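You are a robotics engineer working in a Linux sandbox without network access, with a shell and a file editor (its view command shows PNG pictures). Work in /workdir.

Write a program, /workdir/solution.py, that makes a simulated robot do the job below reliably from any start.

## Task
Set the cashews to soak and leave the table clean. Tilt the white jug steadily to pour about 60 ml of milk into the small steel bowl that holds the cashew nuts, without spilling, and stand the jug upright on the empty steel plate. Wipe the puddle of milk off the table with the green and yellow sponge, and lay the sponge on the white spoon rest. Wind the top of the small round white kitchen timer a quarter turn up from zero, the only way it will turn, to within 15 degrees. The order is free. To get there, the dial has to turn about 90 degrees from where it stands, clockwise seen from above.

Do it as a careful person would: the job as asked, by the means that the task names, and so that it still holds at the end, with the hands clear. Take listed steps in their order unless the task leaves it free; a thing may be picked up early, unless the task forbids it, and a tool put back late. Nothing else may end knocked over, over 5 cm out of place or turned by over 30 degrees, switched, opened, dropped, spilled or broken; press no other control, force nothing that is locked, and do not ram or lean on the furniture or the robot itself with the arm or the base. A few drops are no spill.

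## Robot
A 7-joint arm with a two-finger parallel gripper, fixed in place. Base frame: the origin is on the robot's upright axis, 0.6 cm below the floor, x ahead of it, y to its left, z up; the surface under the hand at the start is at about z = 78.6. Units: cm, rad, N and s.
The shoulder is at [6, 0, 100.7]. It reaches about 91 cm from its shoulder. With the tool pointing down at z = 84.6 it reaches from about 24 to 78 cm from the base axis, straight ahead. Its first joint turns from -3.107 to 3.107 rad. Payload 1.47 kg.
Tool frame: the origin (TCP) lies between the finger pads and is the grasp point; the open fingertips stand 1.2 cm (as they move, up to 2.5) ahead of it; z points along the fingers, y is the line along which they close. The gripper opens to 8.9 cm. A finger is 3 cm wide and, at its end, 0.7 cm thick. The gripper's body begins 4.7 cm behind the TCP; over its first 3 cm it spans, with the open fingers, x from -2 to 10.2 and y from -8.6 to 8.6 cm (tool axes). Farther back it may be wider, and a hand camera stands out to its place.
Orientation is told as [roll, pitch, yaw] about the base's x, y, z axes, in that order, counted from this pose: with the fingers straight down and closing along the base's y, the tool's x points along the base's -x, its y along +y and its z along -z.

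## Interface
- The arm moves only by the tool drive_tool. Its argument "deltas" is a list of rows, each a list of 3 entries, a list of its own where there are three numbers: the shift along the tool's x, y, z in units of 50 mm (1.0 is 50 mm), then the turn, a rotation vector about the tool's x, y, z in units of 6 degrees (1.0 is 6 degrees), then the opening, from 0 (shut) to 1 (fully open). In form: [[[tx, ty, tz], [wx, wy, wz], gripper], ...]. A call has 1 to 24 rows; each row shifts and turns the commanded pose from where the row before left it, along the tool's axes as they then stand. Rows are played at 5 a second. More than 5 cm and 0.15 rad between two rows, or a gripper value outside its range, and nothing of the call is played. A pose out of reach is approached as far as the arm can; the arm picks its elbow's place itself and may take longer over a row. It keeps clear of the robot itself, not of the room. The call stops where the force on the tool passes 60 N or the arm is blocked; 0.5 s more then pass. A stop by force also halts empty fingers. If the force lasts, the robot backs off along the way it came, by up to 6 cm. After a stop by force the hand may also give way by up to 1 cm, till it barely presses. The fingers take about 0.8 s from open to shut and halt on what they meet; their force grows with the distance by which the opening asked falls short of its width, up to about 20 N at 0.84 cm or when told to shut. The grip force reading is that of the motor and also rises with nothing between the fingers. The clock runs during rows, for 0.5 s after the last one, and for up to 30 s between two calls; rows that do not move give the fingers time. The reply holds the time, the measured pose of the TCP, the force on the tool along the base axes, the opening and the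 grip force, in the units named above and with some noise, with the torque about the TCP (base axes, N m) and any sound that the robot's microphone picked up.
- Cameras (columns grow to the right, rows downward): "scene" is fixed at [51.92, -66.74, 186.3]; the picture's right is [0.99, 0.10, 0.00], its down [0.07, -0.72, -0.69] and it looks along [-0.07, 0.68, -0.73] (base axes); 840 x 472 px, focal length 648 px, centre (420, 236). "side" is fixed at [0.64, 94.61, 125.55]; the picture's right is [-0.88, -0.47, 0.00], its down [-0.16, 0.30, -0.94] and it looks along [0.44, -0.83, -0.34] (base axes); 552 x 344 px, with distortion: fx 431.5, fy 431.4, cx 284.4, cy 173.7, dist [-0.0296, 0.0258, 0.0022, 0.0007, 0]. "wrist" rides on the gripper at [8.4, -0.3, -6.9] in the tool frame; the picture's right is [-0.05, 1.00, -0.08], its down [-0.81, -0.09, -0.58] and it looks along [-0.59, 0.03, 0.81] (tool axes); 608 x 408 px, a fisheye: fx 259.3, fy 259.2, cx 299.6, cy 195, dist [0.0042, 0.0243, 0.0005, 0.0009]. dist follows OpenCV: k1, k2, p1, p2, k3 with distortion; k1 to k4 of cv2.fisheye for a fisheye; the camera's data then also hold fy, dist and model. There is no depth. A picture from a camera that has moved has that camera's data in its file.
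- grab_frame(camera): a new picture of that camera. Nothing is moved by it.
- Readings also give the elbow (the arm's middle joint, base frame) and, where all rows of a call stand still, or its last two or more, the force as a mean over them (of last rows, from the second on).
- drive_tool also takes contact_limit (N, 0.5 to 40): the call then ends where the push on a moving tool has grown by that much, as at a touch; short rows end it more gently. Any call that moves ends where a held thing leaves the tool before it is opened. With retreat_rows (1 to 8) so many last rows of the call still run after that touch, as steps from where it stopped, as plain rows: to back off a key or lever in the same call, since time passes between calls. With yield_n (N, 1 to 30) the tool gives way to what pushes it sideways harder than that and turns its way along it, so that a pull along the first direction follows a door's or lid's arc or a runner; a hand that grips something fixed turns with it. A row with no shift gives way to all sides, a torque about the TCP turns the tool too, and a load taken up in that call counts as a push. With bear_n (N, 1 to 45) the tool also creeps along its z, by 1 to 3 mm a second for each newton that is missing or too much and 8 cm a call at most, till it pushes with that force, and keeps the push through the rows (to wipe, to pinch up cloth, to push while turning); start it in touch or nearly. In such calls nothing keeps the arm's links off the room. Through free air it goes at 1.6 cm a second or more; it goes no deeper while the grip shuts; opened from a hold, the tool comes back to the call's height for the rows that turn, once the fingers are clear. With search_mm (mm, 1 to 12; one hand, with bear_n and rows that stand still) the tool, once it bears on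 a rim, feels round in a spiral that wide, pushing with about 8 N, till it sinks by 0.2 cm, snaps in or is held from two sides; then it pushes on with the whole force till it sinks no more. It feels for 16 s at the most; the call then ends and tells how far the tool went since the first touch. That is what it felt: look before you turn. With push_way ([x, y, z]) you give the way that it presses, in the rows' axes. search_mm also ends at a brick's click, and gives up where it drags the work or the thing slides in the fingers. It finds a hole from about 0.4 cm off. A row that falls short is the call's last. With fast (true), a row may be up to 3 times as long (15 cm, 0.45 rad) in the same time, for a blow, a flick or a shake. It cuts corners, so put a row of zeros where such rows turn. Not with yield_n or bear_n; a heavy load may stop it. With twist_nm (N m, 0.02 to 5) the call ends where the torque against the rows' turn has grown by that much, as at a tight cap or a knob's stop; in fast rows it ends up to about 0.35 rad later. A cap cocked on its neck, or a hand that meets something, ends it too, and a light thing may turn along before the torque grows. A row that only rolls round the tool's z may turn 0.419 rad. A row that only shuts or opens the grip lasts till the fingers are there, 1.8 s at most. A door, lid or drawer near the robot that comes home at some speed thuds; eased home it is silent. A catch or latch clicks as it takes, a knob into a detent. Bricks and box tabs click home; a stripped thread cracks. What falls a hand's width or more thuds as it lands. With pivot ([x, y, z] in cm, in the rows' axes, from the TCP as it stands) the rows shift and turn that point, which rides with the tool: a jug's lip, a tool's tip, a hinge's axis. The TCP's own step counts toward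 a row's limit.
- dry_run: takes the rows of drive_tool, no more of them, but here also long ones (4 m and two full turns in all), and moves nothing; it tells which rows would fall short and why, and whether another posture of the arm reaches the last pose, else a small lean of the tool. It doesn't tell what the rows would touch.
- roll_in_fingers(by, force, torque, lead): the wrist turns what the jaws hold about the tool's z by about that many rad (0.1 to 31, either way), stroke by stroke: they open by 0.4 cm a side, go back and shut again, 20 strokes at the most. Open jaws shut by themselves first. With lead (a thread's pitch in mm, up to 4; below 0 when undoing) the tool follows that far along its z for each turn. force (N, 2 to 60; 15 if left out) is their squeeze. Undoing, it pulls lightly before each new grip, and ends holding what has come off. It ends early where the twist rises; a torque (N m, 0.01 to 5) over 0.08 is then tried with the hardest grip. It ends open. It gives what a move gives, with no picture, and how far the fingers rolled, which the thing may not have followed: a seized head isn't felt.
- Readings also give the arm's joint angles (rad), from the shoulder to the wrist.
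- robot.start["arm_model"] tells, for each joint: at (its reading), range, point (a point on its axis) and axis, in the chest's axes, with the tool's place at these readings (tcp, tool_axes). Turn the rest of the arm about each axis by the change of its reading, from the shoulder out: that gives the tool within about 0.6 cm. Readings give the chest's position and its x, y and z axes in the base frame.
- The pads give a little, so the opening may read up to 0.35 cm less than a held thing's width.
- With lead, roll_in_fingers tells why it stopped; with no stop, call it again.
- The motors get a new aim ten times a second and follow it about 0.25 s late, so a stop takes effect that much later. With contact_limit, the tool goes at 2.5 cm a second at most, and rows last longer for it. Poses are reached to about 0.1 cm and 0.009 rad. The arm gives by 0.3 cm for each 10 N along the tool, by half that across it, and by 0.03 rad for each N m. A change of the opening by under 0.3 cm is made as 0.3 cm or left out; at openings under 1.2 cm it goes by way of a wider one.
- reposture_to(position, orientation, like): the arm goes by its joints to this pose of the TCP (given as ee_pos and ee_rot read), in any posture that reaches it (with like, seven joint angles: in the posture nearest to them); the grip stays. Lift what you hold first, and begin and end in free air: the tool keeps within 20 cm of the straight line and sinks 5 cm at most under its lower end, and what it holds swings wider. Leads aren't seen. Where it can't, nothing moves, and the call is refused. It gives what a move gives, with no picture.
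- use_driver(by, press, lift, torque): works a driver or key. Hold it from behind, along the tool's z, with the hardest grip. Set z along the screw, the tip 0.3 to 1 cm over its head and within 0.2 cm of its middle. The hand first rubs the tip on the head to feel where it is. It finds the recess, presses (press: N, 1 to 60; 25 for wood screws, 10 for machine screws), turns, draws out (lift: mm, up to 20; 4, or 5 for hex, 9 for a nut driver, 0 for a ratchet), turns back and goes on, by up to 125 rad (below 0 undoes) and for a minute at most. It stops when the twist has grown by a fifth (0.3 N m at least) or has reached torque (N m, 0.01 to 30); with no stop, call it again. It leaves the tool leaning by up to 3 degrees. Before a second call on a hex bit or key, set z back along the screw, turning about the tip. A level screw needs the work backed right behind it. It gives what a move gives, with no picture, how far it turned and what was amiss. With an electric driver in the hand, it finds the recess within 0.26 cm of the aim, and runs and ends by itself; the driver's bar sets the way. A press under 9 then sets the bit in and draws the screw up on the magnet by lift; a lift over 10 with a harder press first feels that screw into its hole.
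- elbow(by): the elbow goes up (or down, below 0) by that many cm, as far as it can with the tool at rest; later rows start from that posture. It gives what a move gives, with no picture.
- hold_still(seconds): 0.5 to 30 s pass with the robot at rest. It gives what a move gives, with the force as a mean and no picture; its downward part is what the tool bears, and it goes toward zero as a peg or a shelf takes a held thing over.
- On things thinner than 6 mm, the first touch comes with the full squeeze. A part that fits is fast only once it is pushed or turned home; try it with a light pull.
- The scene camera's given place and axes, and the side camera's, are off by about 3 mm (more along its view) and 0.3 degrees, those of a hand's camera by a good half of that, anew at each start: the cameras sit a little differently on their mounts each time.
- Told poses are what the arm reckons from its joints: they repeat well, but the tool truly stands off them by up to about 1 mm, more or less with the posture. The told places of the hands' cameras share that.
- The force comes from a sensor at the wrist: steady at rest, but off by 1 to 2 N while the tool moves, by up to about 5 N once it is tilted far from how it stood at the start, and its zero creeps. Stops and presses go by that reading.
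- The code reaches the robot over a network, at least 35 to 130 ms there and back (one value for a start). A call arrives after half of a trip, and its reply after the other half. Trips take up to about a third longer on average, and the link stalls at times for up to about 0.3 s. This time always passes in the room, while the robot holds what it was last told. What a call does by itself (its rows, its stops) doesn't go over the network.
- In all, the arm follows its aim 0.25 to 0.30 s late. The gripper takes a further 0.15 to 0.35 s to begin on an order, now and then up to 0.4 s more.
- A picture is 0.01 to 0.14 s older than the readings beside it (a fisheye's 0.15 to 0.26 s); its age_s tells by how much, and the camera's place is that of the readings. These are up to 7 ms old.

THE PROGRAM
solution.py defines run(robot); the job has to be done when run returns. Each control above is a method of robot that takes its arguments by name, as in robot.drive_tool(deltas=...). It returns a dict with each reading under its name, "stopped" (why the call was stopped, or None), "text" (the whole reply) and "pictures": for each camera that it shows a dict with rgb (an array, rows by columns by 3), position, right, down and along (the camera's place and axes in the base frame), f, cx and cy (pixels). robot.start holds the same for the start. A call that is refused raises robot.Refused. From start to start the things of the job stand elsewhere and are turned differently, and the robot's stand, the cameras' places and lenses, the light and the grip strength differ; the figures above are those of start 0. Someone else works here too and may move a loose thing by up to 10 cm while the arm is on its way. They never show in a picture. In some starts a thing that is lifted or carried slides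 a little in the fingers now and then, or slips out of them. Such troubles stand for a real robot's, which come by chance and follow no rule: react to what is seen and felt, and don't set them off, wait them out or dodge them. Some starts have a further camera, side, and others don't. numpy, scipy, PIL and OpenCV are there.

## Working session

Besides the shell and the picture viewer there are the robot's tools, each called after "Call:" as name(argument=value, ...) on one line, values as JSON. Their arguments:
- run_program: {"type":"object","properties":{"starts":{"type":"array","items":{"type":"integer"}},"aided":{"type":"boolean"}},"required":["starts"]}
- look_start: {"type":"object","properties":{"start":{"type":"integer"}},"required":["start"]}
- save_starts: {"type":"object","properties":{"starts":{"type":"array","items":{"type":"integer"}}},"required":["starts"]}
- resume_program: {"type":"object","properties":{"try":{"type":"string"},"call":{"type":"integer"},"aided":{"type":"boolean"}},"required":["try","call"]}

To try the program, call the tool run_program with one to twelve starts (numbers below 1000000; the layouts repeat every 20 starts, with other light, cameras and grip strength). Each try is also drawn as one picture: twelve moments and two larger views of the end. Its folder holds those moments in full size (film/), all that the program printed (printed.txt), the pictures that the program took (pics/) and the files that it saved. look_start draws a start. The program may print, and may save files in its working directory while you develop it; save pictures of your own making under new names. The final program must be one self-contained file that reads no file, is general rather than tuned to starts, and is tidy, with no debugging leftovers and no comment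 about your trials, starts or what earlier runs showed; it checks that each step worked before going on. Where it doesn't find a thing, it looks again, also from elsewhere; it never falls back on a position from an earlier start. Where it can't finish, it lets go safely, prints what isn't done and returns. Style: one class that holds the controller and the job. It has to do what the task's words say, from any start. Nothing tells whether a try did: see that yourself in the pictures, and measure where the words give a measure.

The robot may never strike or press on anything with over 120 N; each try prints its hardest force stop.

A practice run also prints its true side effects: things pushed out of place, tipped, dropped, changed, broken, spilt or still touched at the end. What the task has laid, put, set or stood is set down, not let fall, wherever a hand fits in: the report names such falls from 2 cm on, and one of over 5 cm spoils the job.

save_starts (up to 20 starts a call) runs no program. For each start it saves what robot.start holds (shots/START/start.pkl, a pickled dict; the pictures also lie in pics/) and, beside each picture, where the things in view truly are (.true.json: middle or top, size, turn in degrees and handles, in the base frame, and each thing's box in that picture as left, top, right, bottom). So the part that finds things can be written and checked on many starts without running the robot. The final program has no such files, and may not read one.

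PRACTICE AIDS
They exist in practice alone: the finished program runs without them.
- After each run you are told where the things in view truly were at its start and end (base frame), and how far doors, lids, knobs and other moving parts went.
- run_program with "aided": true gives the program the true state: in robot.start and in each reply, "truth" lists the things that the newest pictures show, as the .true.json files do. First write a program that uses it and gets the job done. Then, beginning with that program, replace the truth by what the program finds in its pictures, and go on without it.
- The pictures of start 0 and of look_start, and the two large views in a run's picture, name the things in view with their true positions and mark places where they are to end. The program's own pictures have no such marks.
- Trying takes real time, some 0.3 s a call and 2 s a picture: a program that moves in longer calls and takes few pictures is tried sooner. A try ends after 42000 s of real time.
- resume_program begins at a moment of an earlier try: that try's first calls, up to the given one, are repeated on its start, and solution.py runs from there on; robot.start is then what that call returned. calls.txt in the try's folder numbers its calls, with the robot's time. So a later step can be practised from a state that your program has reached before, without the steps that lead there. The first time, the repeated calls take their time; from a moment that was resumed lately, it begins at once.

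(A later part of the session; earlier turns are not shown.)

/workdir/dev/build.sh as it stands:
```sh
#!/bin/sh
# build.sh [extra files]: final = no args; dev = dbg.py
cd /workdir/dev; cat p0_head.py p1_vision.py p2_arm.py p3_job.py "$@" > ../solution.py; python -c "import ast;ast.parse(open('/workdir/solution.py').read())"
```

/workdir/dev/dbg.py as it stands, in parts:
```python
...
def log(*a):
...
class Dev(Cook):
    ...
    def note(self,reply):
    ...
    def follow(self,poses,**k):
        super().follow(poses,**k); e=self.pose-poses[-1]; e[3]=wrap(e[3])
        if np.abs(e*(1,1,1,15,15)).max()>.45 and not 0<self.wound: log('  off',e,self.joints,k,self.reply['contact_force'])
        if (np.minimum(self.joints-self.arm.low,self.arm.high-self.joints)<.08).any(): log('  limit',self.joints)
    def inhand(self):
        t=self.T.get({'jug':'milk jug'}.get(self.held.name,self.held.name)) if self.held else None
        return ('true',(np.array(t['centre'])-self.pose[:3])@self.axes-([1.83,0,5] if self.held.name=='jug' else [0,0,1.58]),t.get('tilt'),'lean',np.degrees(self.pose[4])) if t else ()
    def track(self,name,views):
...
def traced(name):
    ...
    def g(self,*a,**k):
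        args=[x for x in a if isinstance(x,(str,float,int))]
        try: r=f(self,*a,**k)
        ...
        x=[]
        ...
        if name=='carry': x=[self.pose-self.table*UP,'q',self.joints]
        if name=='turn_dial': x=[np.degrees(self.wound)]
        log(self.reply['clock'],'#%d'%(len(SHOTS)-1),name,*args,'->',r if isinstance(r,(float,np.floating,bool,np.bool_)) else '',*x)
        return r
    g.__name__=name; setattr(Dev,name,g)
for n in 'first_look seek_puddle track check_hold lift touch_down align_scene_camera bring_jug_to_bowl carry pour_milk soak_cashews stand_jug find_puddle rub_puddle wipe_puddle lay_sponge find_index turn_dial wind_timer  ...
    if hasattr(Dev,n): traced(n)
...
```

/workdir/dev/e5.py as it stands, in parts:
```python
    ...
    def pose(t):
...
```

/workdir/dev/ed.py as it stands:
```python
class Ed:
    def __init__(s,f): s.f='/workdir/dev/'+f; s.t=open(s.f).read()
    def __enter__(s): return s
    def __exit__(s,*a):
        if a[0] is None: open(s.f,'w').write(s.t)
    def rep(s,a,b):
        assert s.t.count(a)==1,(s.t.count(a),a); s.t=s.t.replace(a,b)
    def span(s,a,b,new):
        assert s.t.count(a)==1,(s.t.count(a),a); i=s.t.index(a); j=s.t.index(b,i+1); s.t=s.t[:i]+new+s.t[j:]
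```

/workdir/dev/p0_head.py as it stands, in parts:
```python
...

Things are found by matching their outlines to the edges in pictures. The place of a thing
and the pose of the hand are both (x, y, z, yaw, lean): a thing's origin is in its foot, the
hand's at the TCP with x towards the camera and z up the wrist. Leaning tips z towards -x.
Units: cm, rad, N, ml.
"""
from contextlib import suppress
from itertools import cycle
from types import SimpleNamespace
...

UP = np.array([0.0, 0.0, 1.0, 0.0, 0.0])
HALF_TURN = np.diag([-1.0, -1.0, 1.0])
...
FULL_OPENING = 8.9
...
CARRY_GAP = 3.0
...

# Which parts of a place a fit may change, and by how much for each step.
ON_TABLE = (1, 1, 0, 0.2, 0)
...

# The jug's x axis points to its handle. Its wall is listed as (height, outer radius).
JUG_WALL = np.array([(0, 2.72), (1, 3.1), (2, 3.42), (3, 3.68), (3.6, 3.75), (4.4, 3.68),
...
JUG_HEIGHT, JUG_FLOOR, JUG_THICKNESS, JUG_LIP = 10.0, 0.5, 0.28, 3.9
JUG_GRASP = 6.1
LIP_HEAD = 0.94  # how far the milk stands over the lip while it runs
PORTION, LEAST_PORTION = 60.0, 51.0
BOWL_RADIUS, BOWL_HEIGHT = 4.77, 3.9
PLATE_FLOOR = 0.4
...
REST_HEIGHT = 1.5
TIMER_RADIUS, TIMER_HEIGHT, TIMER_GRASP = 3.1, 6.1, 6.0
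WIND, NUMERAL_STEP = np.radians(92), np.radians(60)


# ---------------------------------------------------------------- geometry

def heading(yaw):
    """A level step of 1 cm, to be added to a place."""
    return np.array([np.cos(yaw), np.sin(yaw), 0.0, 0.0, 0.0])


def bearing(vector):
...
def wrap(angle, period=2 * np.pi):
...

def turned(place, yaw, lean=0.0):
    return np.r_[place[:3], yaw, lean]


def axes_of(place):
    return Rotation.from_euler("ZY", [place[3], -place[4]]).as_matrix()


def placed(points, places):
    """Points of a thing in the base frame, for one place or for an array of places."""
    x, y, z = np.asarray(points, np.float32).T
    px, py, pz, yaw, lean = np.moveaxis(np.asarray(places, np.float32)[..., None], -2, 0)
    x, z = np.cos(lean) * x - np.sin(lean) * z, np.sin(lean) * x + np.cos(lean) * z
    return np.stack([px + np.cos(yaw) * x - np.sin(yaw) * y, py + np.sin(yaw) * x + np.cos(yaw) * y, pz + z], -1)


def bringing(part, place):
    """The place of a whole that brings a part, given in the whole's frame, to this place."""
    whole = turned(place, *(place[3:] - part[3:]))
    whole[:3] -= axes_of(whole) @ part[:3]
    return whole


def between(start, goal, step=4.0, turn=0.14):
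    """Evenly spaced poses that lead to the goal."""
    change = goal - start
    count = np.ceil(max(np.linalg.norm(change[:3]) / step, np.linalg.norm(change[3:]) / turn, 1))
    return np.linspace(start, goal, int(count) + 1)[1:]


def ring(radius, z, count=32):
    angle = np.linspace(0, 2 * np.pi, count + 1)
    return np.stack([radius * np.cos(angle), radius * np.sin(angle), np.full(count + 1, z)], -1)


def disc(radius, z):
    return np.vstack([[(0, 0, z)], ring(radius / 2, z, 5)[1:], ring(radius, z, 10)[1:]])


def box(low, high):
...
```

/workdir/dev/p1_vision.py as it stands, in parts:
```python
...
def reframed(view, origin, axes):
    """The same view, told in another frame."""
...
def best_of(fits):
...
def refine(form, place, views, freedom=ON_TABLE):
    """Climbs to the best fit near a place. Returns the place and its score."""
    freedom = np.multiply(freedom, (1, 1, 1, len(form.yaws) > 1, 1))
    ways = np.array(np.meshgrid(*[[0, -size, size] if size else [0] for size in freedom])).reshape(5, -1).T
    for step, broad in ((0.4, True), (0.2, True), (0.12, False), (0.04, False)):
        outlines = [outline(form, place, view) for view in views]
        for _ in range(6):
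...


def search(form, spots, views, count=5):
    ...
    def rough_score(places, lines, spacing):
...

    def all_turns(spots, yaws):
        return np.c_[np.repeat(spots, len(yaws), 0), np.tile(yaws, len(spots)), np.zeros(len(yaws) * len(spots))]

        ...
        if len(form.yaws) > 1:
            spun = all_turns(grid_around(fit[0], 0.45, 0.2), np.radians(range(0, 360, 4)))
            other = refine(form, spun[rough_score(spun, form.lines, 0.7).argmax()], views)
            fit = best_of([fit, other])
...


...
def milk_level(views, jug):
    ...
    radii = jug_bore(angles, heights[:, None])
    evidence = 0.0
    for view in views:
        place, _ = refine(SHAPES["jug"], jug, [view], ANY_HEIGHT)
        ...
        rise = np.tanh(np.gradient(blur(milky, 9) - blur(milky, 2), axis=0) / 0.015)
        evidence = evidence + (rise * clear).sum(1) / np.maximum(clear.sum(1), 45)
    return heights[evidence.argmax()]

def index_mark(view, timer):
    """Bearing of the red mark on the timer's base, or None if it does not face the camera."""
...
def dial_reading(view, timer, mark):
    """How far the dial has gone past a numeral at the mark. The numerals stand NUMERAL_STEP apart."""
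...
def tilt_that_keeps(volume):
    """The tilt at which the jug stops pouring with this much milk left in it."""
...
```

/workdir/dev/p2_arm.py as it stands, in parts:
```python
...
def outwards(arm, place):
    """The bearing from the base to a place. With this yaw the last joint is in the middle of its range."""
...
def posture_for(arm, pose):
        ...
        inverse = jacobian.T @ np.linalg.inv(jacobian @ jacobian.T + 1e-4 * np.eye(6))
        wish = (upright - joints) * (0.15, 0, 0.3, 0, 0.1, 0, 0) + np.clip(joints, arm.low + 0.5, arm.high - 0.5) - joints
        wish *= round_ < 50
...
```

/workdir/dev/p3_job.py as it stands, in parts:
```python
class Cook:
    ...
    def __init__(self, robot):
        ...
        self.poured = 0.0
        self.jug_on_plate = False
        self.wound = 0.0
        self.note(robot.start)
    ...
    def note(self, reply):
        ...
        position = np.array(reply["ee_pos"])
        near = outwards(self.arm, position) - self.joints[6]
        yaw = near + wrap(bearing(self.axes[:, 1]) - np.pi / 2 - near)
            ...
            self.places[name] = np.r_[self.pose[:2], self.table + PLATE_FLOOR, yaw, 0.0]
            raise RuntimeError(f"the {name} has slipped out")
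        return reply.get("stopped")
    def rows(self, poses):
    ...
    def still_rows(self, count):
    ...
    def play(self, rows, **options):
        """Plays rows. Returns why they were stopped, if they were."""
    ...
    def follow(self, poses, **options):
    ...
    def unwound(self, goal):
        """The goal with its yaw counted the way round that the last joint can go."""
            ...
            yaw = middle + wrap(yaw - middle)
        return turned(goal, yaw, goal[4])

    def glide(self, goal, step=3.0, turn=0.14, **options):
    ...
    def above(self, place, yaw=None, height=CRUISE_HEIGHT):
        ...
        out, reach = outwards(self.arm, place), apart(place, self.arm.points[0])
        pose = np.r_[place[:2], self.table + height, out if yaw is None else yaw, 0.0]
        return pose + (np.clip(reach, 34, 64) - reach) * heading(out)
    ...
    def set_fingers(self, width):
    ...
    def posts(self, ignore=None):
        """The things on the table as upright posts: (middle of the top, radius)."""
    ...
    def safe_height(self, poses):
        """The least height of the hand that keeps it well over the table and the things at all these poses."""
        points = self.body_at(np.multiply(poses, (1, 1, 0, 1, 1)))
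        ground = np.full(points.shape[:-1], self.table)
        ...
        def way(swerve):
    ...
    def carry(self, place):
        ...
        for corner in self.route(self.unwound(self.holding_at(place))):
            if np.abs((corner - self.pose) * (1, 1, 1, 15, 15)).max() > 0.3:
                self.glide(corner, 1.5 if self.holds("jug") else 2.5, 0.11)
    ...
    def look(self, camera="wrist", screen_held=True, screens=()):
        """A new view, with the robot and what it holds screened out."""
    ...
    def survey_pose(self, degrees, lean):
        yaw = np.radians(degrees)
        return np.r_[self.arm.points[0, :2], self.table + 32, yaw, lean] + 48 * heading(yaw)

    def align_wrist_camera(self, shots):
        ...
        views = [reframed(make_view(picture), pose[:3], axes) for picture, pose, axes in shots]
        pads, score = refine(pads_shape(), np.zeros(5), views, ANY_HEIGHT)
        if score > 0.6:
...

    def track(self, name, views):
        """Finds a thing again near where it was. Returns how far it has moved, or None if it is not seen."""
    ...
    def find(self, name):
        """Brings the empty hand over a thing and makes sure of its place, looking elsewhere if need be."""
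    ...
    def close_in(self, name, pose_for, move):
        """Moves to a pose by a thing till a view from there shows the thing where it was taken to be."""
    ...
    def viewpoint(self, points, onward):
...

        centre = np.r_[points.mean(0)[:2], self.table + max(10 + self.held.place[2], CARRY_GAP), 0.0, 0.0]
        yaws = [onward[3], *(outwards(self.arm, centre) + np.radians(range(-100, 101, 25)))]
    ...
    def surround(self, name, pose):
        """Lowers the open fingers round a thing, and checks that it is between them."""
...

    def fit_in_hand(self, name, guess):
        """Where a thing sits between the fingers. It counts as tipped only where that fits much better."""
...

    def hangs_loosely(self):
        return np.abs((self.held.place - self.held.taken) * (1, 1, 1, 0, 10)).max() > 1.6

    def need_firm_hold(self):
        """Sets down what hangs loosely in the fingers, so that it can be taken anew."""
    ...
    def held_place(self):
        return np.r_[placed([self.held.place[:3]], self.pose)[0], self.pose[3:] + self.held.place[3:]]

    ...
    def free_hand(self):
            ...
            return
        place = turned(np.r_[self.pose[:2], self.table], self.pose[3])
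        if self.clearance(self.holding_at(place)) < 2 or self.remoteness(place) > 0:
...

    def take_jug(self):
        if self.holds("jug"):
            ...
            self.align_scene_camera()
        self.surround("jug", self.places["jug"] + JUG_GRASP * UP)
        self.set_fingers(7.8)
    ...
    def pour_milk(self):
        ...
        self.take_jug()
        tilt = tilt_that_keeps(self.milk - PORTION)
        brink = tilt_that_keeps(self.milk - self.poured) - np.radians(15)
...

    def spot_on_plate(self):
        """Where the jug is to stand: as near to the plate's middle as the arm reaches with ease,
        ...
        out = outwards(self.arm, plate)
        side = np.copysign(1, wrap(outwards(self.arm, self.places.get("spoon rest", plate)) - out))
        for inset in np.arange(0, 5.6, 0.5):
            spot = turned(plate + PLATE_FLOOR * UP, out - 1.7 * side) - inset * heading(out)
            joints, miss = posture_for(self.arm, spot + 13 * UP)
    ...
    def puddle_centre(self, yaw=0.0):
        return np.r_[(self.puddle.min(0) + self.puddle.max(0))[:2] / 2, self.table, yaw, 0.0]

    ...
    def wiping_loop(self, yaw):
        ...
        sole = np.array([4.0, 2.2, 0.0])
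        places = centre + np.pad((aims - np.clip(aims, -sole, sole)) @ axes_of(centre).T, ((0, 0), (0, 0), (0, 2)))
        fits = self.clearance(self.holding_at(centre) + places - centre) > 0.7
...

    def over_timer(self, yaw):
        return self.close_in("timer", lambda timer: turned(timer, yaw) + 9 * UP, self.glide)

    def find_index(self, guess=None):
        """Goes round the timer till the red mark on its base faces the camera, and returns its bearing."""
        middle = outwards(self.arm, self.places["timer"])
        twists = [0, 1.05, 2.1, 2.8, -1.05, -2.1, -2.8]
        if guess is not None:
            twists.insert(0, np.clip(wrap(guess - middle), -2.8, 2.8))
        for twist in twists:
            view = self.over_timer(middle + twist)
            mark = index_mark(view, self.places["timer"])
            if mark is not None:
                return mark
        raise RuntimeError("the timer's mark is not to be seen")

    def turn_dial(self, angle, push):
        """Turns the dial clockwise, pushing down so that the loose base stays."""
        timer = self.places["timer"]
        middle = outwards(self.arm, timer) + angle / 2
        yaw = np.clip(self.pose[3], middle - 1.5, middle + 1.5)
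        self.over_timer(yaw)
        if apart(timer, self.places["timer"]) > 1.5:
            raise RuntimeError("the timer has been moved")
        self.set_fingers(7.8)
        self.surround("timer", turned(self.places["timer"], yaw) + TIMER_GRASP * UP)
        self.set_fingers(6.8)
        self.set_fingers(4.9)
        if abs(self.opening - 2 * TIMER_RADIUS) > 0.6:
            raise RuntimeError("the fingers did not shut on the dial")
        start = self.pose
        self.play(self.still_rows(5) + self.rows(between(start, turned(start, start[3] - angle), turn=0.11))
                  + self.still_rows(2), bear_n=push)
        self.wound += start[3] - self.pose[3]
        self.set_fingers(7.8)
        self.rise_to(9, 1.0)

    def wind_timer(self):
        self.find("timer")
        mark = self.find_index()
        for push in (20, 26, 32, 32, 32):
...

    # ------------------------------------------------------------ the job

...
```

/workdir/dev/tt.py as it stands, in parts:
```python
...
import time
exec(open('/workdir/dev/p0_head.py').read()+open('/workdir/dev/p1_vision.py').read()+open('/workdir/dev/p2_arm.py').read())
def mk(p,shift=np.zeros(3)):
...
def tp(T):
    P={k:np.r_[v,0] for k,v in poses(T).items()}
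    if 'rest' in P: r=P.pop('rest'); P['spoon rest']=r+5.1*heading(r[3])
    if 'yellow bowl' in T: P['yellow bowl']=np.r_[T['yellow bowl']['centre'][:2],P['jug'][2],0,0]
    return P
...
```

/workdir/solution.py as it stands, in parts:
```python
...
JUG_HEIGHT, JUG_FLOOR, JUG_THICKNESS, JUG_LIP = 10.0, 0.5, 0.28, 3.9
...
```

```bash
cd /workdir/dev; python - <<'E'
from ed import Ed
with Ed('p0_head.py') as e:
    e.span('Things are found by','Units:','''Things are found by matching their outlines to the edges in pictures. The place of a thing
and the pose of the hand are both (x, y, z, yaw, lean, roll): a thing's origin is in its foot,
the hand's at the TCP with x towards the camera and z up the wrist. Leaning tips z towards -x,
rolling towards -y. ''')
    e.rep("UP = np.array([0.0, 0.0, 1.0, 0.0, 0.0])","AHEAD, LEFT, UP, YAW, LEAN, ROLL = np.eye(6)")
    e.span("# Which parts of a place","# The jug's x axis",'')
    e.rep("JUG_GRASP = 6.1\n","JUG_BELLY, JUG_SLANT = 3.75, 0.19  # the fingers take it at a slant through its widest part\n")
    e.rep("PORTION, LEAST_PORTION = 60.0, 51.0","PORTION, LEAST_PORTION = 60.0, 48.0")
    e.rep("TIMER_RADIUS, TIMER_HEIGHT, TIMER_GRASP = 3.1, 6.1, 6.0","TIMER_RADIUS, TIMER_HEIGHT = 3.1, 6.1")
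    e.rep("np.radians(92), np.radians(60)\n","""np.radians(92), np.radians(60)

# The ways in which a fit may change a place.
ON_TABLE = (AHEAD, LEFT, 0.2 * YAW)
ANY_HEIGHT = (*ON_TABLE, UP)
SLIDING = (AHEAD, UP, 0.2 * YAW)
""")
    e.rep("return np.array([np.cos(yaw), np.sin(yaw), 0.0, 0.0, 0.0])","return np.cos(yaw) * AHEAD + np.sin(yaw) * LEFT")
    e.span("def turned(","def between(",'''def turned(place, yaw, lean=0.0):
    return np.r_[place[:3], yaw, lean, 0.0]


def standing(place, height, yaw=0.0):
    return np.r_[place[:2], height, yaw, 0.0, 0.0]


def axes_of(place):
    return Rotation.from_euler("ZYX", place[3:] * (1, -1, 1)).as_matrix()


def place_with(position, axes, near):
    """The place that has these axes, with its yaw counted near a given one."""
    yaw, pitch, roll = Rotation.from_matrix(axes).as_euler("ZYX")
    return np.r_[position, near + wrap(yaw - near), -pitch, roll]


def spun(a, b, angle):
    return (np.cos(angle) * a - np.sin(angle) * b, np.sin(angle) * a + np.cos(angle) * b) if angle.any() else (a, b)


def placed(points, places):
    """Points of a thing in the base frame, for one place or for an array of places."""
    x, y, z = np.asarray(points, np.float32).T
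    px, py, pz, yaw, lean, roll = np.moveaxis(np.asarray(places, np.float32)[..., None], -2, 0)
    y, z = spun(y, z, roll)
    x, z = spun(x, z, lean)
    x, y = spun(x, y, yaw)
    return np.stack([px + x, py + y, pz + z], -1)


def bringing(part, place):
    """The place of a whole that brings a part, given in the whole's frame, to this place."""
    axes = axes_of(place) @ axes_of(part).T
    return place_with(place[:3] - axes @ part[:3], axes, place[3])


''')
with Ed('p1_vision.py') as e:
    e.span("    freedom = np.multiply(freedom","    for step, broad",'''    freedom = [way for way in freedom if len(form.yaws) > 1 or not way[3]]
    ways = np.array(list(product((0, -1, 1), repeat=len(freedom)))) @ freedom
''')
    e.rep("        return np.c_[np.repeat(spots, len(yaws), 0), np.tile(yaws, len(spots)), np.zeros(len(yaws) * len(spots))]",
          "        return (np.pad(spots, ((0, 0), (0, 3)))[:, None] + np.outer(yaws, YAW)).reshape(-1, 6)")
    e.rep("            spun = all_turns(","            turns = all_turns(")
    e.rep("spun[rough_score(spun,","turns[rough_score(turns,")
    e.rep("    evidence = 0.0\n","    evidence = []\n")
    e.rep('''        evidence = evidence + (rise * clear).sum(1) / np.maximum(clear.sum(1), 45)
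    return heights[evidence.argmax()]''','''        evidence.append((rise * clear).sum(1) / np.maximum(clear.sum(1), 45))
    return np.median(heights[np.argmax([*evidence, sum(evidence)], 1)])''')
with Ed('p0_head.py') as e: e.rep("import cycle","import cycle, product")
with Ed('p2_arm.py') as e:
    e.span("        wish = (upright","        change =",'''        inwards = np.clip(joints, arm.low + 0.5, arm.high - 0.5) - joints
        wish = ((upright - joints) * (0.15, 0, 0.3, 0, 0.1, 0, 0) + inwards) * (round_ < 50)
''')
with Ed('p3_job.py') as e:
    e.span("        near = outwards(self.arm, position)","            raise RuntimeError(f\"the {name} has slipped",'''        self.pose = place_with(position, self.axes, outwards(self.arm, position) - self.joints[6])
        if self.held is not None and self.grip_force < 1.2:
            name, self.held = self.held.name, None
            self.places[name] = standing(self.pose, self.table + PLATE_FLOOR, self.pose[3])
''')
    e.rep("        return turned(goal, yaw, goal[4])","        return goal + (yaw - goal[3]) * YAW")
    e.rep("np.r_[place[:2], self.table + height, out if yaw is None else yaw, 0.0]","standing(place, self.table + height, out if yaw is None else yaw)")
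    e.rep("np.multiply(poses, (1, 1, 0, 1, 1))","poses * (1 - UP)")
    e.rep("(1, 1, 1, 15, 15)","(1, 1, 1, 15, 15, 15)")
    e.rep("np.r_[self.arm.points[0, :2], self.table + 32, yaw, lean] + 48 * heading(yaw)","standing(self.arm.points[0], self.table + 32, yaw) + 48 * heading(yaw) + lean * LEAN")
    e.rep("np.zeros(5)","np.zeros(6)")
    e.rep("np.r_[points.mean(0)[:2], self.table + max(10 + self.held.place[2], CARRY_GAP), 0.0, 0.0]","standing(points.mean(0), self.table + max(10 + self.held.place[2], CARRY_GAP))")
    e.span("    def fit_in_hand(","    def hangs_loosely",'''    def fit_in_hand(self):
        """Where the held thing sits between the fingers. What was taken at a slant may have swung
        in line with them. It counts as tipped only where that fits much better."""
        form, guess, taken = self.shapes[self.held.name], self.held.place, self.held.taken
        views = [reframed(self.look(screen_held=False), self.pose[:3], self.axes)]
        seats, freedom = [guess], SLIDING
        if abs(taken[5]) > 0.1:
            seats, freedom = [guess, guess * (1 - LEFT - ROLL)], (*SLIDING, taken * (LEFT + ROLL))
        slides = [seat + x * AHEAD - drop * UP for seat, x, drop in product(seats, (0, -1, 1), (0, 1.2, 2.4, 3.6, 4.8))
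                  if form.posts[0, 2] + guess[2] - drop > -2.6]
        place, score = best_of(refine(form, start, views, freedom) for start in slides)
        tips = [place + lean * (LEAN - place[2] * AHEAD) for lean in (-0.2, 0.2)]
        tipped, better = best_of(refine(form, start, views, (*freedom, 0.2 * LEAN)) for start in tips)
        if better > score + 0.1 and abs(tipped[4] - place[4]) > 0.12:
            place, score = tipped, better
        return place if score > 0.25 else guess

    def lift(self, name):
        """Takes up a thing that the fingers have just shut on."""
        if self.grip_force < 2:
            raise RuntimeError(f"the fingers did not shut on the {name}")
        source = turned(self.places[name], self.pose[3])
        place = place_with((source - self.pose)[:3] @ self.axes, self.axes.T @ axes_of(source), 0)
        self.held = SimpleNamespace(name=name, place=place, taken=place, opening=self.opening, source=source)
        self.glide(self.pose + CARRY_GAP * UP, 0.6)
        self.need_firm_hold()

    def check_hold(self):
        """Follows what is held as it slides in the fingers. Returns whether it has slid."""
        place = self.fit_in_hand()
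        slid = np.abs((place - self.held.place) * (1, 1, 1, 5, 5, 8)).max() > 0.45
        self.held.opening = self.opening
        if slid:
            self.held.place = place
        return slid

''')
    e.rep("(1, 1, 1, 0, 10)).max()","(1, 1, 1, 0, 10, 0)).max()")
    e.rep("        return np.r_[placed([self.held.place[:3]], self.pose)[0], self.pose[3:] + self.held.place[3:]]",
          "        place = self.held.place\n        return place_with(self.pose[:3] + self.axes @ place[:3], self.axes @ axes_of(place), self.pose[3])")
    e.rep("turned(np.r_[self.pose[:2], self.table], self.pose[3])","standing(self.pose, self.table, self.pose[3])")
    e.span('''        self.surround("jug",''','''        self.jug_on_plate = False
        self.lift''','''        self.grip_jug()
''')
    e.rep('''    def take_jug(self):''','''    def grip_jug(self):
        """Upright fingers are too short to pass the jug's widest part and would slide off its shoulder.
        So the hand goes down at a slant till it touches the rim, and one finger gets under the belly."""
        jug = self.places["jug"]
        self.surround("jug", jug + 7 * UP)
        belly = jug + JUG_BELLY * UP + JUG_SLANT * self.plate_side() * ROLL
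        near, deep = (self.unwound(bringing(-depth * UP, belly)) for depth in (3.0, 1.4))
        self.follow(between(self.pose, near, turn=0.04), contact_limit=6)
        self.play(self.rows(between(self.pose, deep, 0.1)), contact_limit=2.5)
        self.set_fingers(8.0)
        self.set_fingers(5.0)
        if not 6.6 < self.opening < 8.0:
            raise RuntimeError("the fingers did not shut on the jug's belly")

    def take_jug(self):''')
    e.rep("tilt = tilt_that_keeps(self.milk - PORTION)","tilt = tilt_that_keeps(self.milk - PORTION + 0.2 * self.poured)")
    e.rep('''    def spot_on_plate(self):''','''    def plate_side(self):
        """1 if the spoon rest lies to the left of the plate, seen from the base, else -1."""
        plate = self.places["plate"]
        return np.copysign(1, wrap(bearing(self.places.get("spoon rest", plate)) - bearing(plate)))

    def spot_on_plate(self):''')
    e.rep('''        side = np.copysign(1, wrap(outwards(self.arm, self.places.get("spoon rest", plate)) - out))
''','')
    e.rep("out - 1.7 * side)","out - 1.7 * self.plate_side())")
    e.rep("np.r_[(self.puddle.min(0) + self.puddle.max(0))[:2] / 2, self.table, yaw, 0.0]","standing((self.puddle.min(0) + self.puddle.max(0)) / 2, self.table, yaw)")
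    e.rep("((0, 0), (0, 0), (0, 2))","((0, 0), (0, 0), (0, 3))")
    e.span("    def over_timer(","    # ------------------------------------------------------------ the job",'''    def over_timer(self, yaw):
        return self.close_in("timer", lambda timer: turned(timer, yaw) + 9.5 * UP, self.glide)

    def read_dial(self, guess=None):
        """Goes round the timer till the red mark on its base faces the camera, and reads the dial there.
        Returns the mark's bearing."""
        middle = outwards(self.arm, self.places["timer"])
        twists = [0, 1.05, 2.1, 2.8, -1.05, -2.1, -2.8]
        if guess is not None:
            twists.insert(0, np.clip(wrap(guess - middle), -2.8, 2.8))
        for twist in twists:
            view = self.over_timer(middle + twist)
            mark = index_mark(view, self.places["timer"])
            if mark is not None:
                self.wound += wrap(dial_reading(view, self.places["timer"], mark) - self.wound, NUMERAL_STEP)
                return mark
        raise RuntimeError("the timer's mark is not to be seen")

    def turn_dial(self, angle):
        """Turns the dial clockwise with the fingertips pressed on its top, so that the loose base stays.
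        They may slip, so half of the turn is counted till the dial has been read."""
        middle = outwards(self.arm, self.places["timer"]) + angle / 2
        yaw = np.clip(self.pose[3], middle - 2.3, middle + 2.3)
        self.over_timer(yaw)
        self.glide(turned(self.places["timer"], yaw) + 9.5 * UP)
        self.set_fingers(3.8)
        if not self.play(self.rows(between(self.pose, self.pose - 2 * UP, 0.15)), contact_limit=3):
            raise RuntimeError("the timer's top was not felt")
        start = self.pose
        try:
            self.play(self.still_rows(5) + self.rows(between(start, start - angle * YAW, turn=0.09))
                      + self.still_rows(2), bear_n=16)
        finally:
            self.wound += (start[3] - self.pose[3]) / 2
        self.width = FULL_OPENING
        self.play(self.rows(between(self.pose, self.pose + 1.2 * UP, 0.4)) + self.still_rows(2))

    def wind_timer(self):
        """Winds in strokes of less than the step between numerals, so that the dial cannot be misread."""
        self.find("timer")
        mark, dragged = self.read_dial(), 0.0
        for _ in range(5):
            if self.wound > WIND - np.radians(7):
                print(f"wound the timer to {np.degrees(self.wound):.0f} degrees")
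                return
            self.turn_dial(min(WIND - self.wound, 0.82 * NUMERAL_STEP))
            mark = self.read_dial(mark)
        raise LookupError("the dial does not follow the fingers")

''')
    e.rep("mark, dragged = self.read_dial(), 0.0","mark = self.read_dial()")
    e.rep('''        try:
            self.play(self.still_rows(5) + self.rows(between(start, start - angle * YAW, turn=0.09))
                      + self.still_rows(2), bear_n=16)
        finally:
            self.wound += (start[3] - self.pose[3]) / 2
''','''        stroke = self.rows(between(start, start - angle * YAW, turn=0.09))
        self.play(self.still_rows(5) + stroke + self.still_rows(2), bear_n=16)
        self.wound += (start[3] - self.pose[3]) / 2
''')
    e.rep("tries=8","tries=6")
with Ed('dbg.py') as e:
    e.rep("(1,1,1,15,15)","(1,1,1,15,15,15)")
    e.rep("find_index turn_dial","read_dial grip_jug turn_dial")
    e.rep("if name=='turn_dial': x=[np.degrees(self.wound)]","if name=='read_dial': x=[np.degrees(self.wound),'true',self.T.get('dial',{}).get('now'),self.T.get('kitchen timer',{}).get('yaw'),self.T.get('dial',{}).get('centre')]\n        if name=='grip_jug': x=[self.pose[2]-self.table,self.opening,self.grip_force,self.reply['contact_force']]")
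    e.span("        return ('true',","    def track","        return ('true-est',np.array(t['centre'])-placed([[1.83,0,5] if self.held.name=='jug' else [0,0,1.58]],self.held_place())[0],t.get('tilt'),'est',np.degrees(self.held_place()[4:]),'fit',getattr(self,'lastfit',None)) if t else ('fit',getattr(self,'lastfit',None))\n    def fit_in_hand(self):\n        self.lastfit=super().fit_in_hand(); return self.lastfit\n")
with Ed('tt.py') as e:
    e.rep("np.r_[v,0] for","np.r_[v,0,0] for"); e.rep("P['jug'][2],0,0]","P['jug'][2],0,0,0]"); e.rep("np.zeros(5)","np.zeros(6)")
    e.t+="def six(p): return np.r_[p,0][:6]\n"
E
grep -n "np.r_\|, 0.0\]\|(1, 1" p3_job.py p1_vision.py p2_arm.py; grep -n "JUG_LIP, 0, JUG_HEIGHT" p1_vision.py
```

```text
p3_job.py:170:            if np.abs((corner - self.pose) * (1, 1, 1, 15, 15, 15)).max() > 0.3:
p3_job.py:404:        slid = np.abs((place - self.held.place) * (1, 1, 1, 5, 5, 8)).max() > 0.45
p3_job.py:411:        return np.abs((self.held.place - self.held.taken) * (1, 1, 1, 0, 10, 0)).max() > 1.6
p3_job.py:445:        self.places[self.held.name] = np.r_[self.held_place()[:2], place[2:]]
p3_job.py:545:            to_go = np.r_[np.linspace(1, 0, 20)[1:] ** 1.4, np.linspace(0, 0.8, 6)[1:]]
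p3_job.py:635:        shore = (self.puddle - centre[:3]) @ axes_of(centre) * (1, 1, 0)
p3_job.py:639:        sole = np.array([4.0, 2.2, 0.0])
p1_vision.py:122:        rim = strokes([solid[np.r_[hull, hull[0]]] for solid, hull in zip(form.solids, hulls)], 0.4)
p2_arm.py:34:    joints = np.r_[upright[:6], np.clip(wrap(upright[0] - pose[3]), -2.5, 2.5)]
p2_arm.py:37:        miss = np.r_[(pose[:3] - tcp) / 30, Rotation.from_matrix(axes_of(pose) @ axes.T).as_rotvec()]
326:    jug = bringing(np.array([-JUG_LIP, 0, JUG_HEIGHT, 0, 0]), turned(bowl + offset * heading(yaw), yaw, tilt))
```

```bash
cd /workdir/dev; python - <<'E'
from ed import Ed
with Ed('p1_vision.py') as e:
    e.rep("np.array([-JUG_LIP, 0, JUG_HEIGHT, 0, 0])","JUG_HEIGHT * UP - JUG_LIP * AHEAD")
E
cat > x6.py <<'E'

class Dev(Dev):
    def weigh(self,n=20):
        F=[]
        for i in range(n):
            self.play([[[0,.02*(-1)**i,0],[0,0,0],self.width/FULL_OPENING]]+self.still_rows(2)); self.note(self.robot.hold_still(seconds=.6)); F.append(self.reply['mean force'][2])
        log('  weight %.3f +- %.3f'%(np.mean(F),np.std(F)/n**.5)); return np.mean(F)
    def bring_jug_to_bowl(self,t):
        y=super().bring_jug_to_bowl(t); self.w0=self.weigh(); return y
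    def pour_milk(self):
        super().pour_milk(); print('by weight %.0f ml'%((self.weigh()-self.w0)/.0101))
E
./build.sh dbg.py x6.py; python -m pyflakes ../solution.py 2>/dev/null | head
```

```text
(no output)
```

Call:
run_program(starts=[69,70], aided=true)

```text
start 69: the program ran to its end; ended at 621 s after 424 calls; force stops 0; side effects: none; picture: runs/023_start69/film.png
truly, at the start (base frame, cm): milk jug middle [38.1, -36.9, 82.4], turned 162.0 degrees; cashew bowl middle [45.6, -21.8, 79.5], turned 91.0 degrees; steel serving plate middle [67.1, -22.6, 78.6], turned -84.0 degrees; sponge middle [37.9, 3.1, 79.1]; spoon rest middle [66.4, -5.8, 78.9], turned -176.0 degrees; dial middle [38.0, 30.1, 82.2], turned to 0.0 degrees (shut 0.0, open 355.0); cashew middle [43.6, -21.9, 78.2], turned -157.0 degrees; cashew middle [45.7, -23.9, 78.2], turned -69.0 degrees; cashew middle [46.0, -22.6, 78.4], turned -66.0 degrees; cashew middle [45.6, -21.3, 78.2], turned 118.0 degrees; cashew middle [45.5, -19.6, 78.2], turned 109.0 degrees; cashew middle [47.7, -21.7, 78.2], turned 22.0 degrees
truly, at the end (base frame, cm): milk jug middle [66.8, -23.2, 82.8], turned -117.0 degrees; cashew bowl middle [45.6, -21.8, 79.5], turned 91.0 degrees; steel serving plate middle [67.1, -22.6, 78.6], turned -84.0 degrees; sponge middle [64.5, -5.6, 80.6]; spoon rest middle [66.4, -5.8, 78.9], turned -176.0 degrees; dial middle [40.0, 32.0, 82.2], turned to 87.2 degrees (shut 0.0, open 355.0); kitchen timer middle [40.0, 32.0, 79.2], turned 77.0 degrees; power key middle [51.9, 36.3, 83.4], slid to -0.0 (shut 0.0, open 0.1); menu key middle [51.7, 38.9, 83.4], slid to -0.0 (shut 0.0, open 0.1); up key middle [51.5, 41.3, 83.4], slid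 to -0.0 (shut 0.0, open 0.1); down key middle [50.5, 52.7, 83.4], slid to -0.0 (shut 0.0, open 0.1); timer key middle [50.3, 55.0, 83.4], slid to -0.0 (shut 0.0, open 0.1); lock key middle [50.1, 57.5, 83.4], slid to -0.0 (shut 0.0, open 0.1); plantain slice middle [61.2, 15.4, 79.5]; plantain slice middle [59.2, 14.4, 78.4]; plantain slice middle [63.2, 17.7, 78.6]
truly, parts that move: dial turns from 0 (shut) to 355 (open) degrees: 0 at the start, 0 to 88.3 on the way, 87.2 at the end; down key slides from 0 (shut) to 1 (open) mm: -0 at the start, -0 to -0 on the way, -0 at the end; timer key slides from 0 (shut) to 1 (open) mm: -0 at the start, -0 to -0 on the way, -0 at the end; up key slides from 0 (shut) to 1 (open) mm: -0 at the start, -0 to -0 on the way, -0 at the end; lock key slides from 0 (shut) to 1 (open) mm: -0 at the start, -0 to -0 on the way, -0 at the end; menu key slides from 0 (shut) to 1 (open) mm: -0 at the start, -0 to -0 on the way, -0 at the end; power key slides from 0 (shut) to 1 (open) mm: -0 at the start, -0 to -0 on the way, -0 at the end
soak_cashews: the jug has slid in the fingers
soak_cashews: the jug has slid in the fingers
soak_cashews: the jug has slid in the fingers
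soak_cashews: the jug has slid in the fingers
soak_cashews: the jug has slid in the fingers
soak_cashews: the jug has slid in the fingers
wound the timer to 88 degrees
not done: pouring the milk

start 70: the program ran to its end; ended at 335 s after 245 calls; force stops 0; side effects: none; picture: runs/023_start70/film.png
truly, at the start (base frame, cm): milk jug middle [60.5, -8.9, 83.4], turned -129.0 degrees; cashew bowl middle [48.8, 1.2, 80.5], turned -109.0 degrees; steel serving plate middle [75.7, 18.4, 79.6], turned -36.0 degrees; sponge middle [28.5, 24.4, 80.1]; spoon rest middle [66.9, 33.4, 79.9], turned -148.0 degrees; dial middle [15.6, 41.6, 83.2], turned to 0.0 degrees (shut 0.0, open 355.0); plantain slice middle [51.3, 40.7, 79.8]; plantain slice middle [51.3, 43.8, 80.2]; plantain slice middle [54.9, 42.3, 79.4]; plantain slice middle [49.3, 45.9, 79.4]; plantain slice middle [50.3, 47.9, 80.5]; yellow bowl middle [53.9, 46.2, 81.0], turned -50.0 degrees; plantain slice middle [58.5, 42.3, 79.7]; plantain slice middle [53.9, 46.0, 79.4]; plantain slice middle [58.4, 45.5, 80.4]; plantain slice middle [53.9, 49.8, 80.0]
truly, at the end (base frame, cm): milk jug middle [72.4, 16.6, 83.8], turned -78.0 degrees; cashew bowl middle [48.8, 1.2, 80.5], turned -109.0 degrees; steel serving plate middle [75.7, 18.4, 79.6], turned -36.0 degrees; sponge middle [65.8, 31.9, 81.6]; spoon rest middle [67.1, 33.1, 79.9], turned -148.0 degrees; dial middle [15.6, 42.3, 83.2], turned to 85.4 degrees (shut 0.0, open 355.0); kitchen timer middle [15.6, 42.3, 80.2], turned -22.0 degrees; power key middle [30.7, 59.5, 84.4], slid to -0.0 (shut 0.0, open 0.1); menu key middle [29.0, 61.5, 84.4], slid to -0.0 (shut 0.0, open 0.1); plantain slice middle [49.3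, 45.9, 79.4]; plantain slice middle [50.3, 47.9, 80.5]; plantain slice middle [51.3, 43.8, 80.2]; plantain slice middle [51.3, 40.7, 79.8]; plantain slice middle [50.6, 50.9, 79.6]; yellow bowl middle [53.9, 46.2, 81.0], turned -50.0 degrees; plantain slice middle [53.9, 46.0, 79.4]
truly, parts that move: dial turns from 0 (shut) to 355 (open) degrees: 0 at the start, 0 to 86.4 on the way, 85.4 at the end; power key slides from 0 (shut) to 1 (open) mm: -0 at the start, -0 to -0 on the way, -0 at the end; menu key slides from 0 (shut) to 1 (open) mm: -0 at the start, -0 to -0 on the way, -0 at the end; up key slides from 0 (shut) to 1 (open) mm: -0 at the start, -0 to -0 on the way, -0 at the end; down key slides from 0 (shut) to 1 (open) mm: -0 at the start, -0 to -0 on the way, -0 at the end; timer key slides from 0 (shut) to 1 (open) mm: -0 at the start, -0 to -0 on the way, -0 at the end; lock key slides from 0 (shut) to 1 (open) mm: -0 at the start, -0 to -0 on the way, -0 at the end
by weight 50 ml
poured 55 ml
wound the timer to 86 degrees
all done
```

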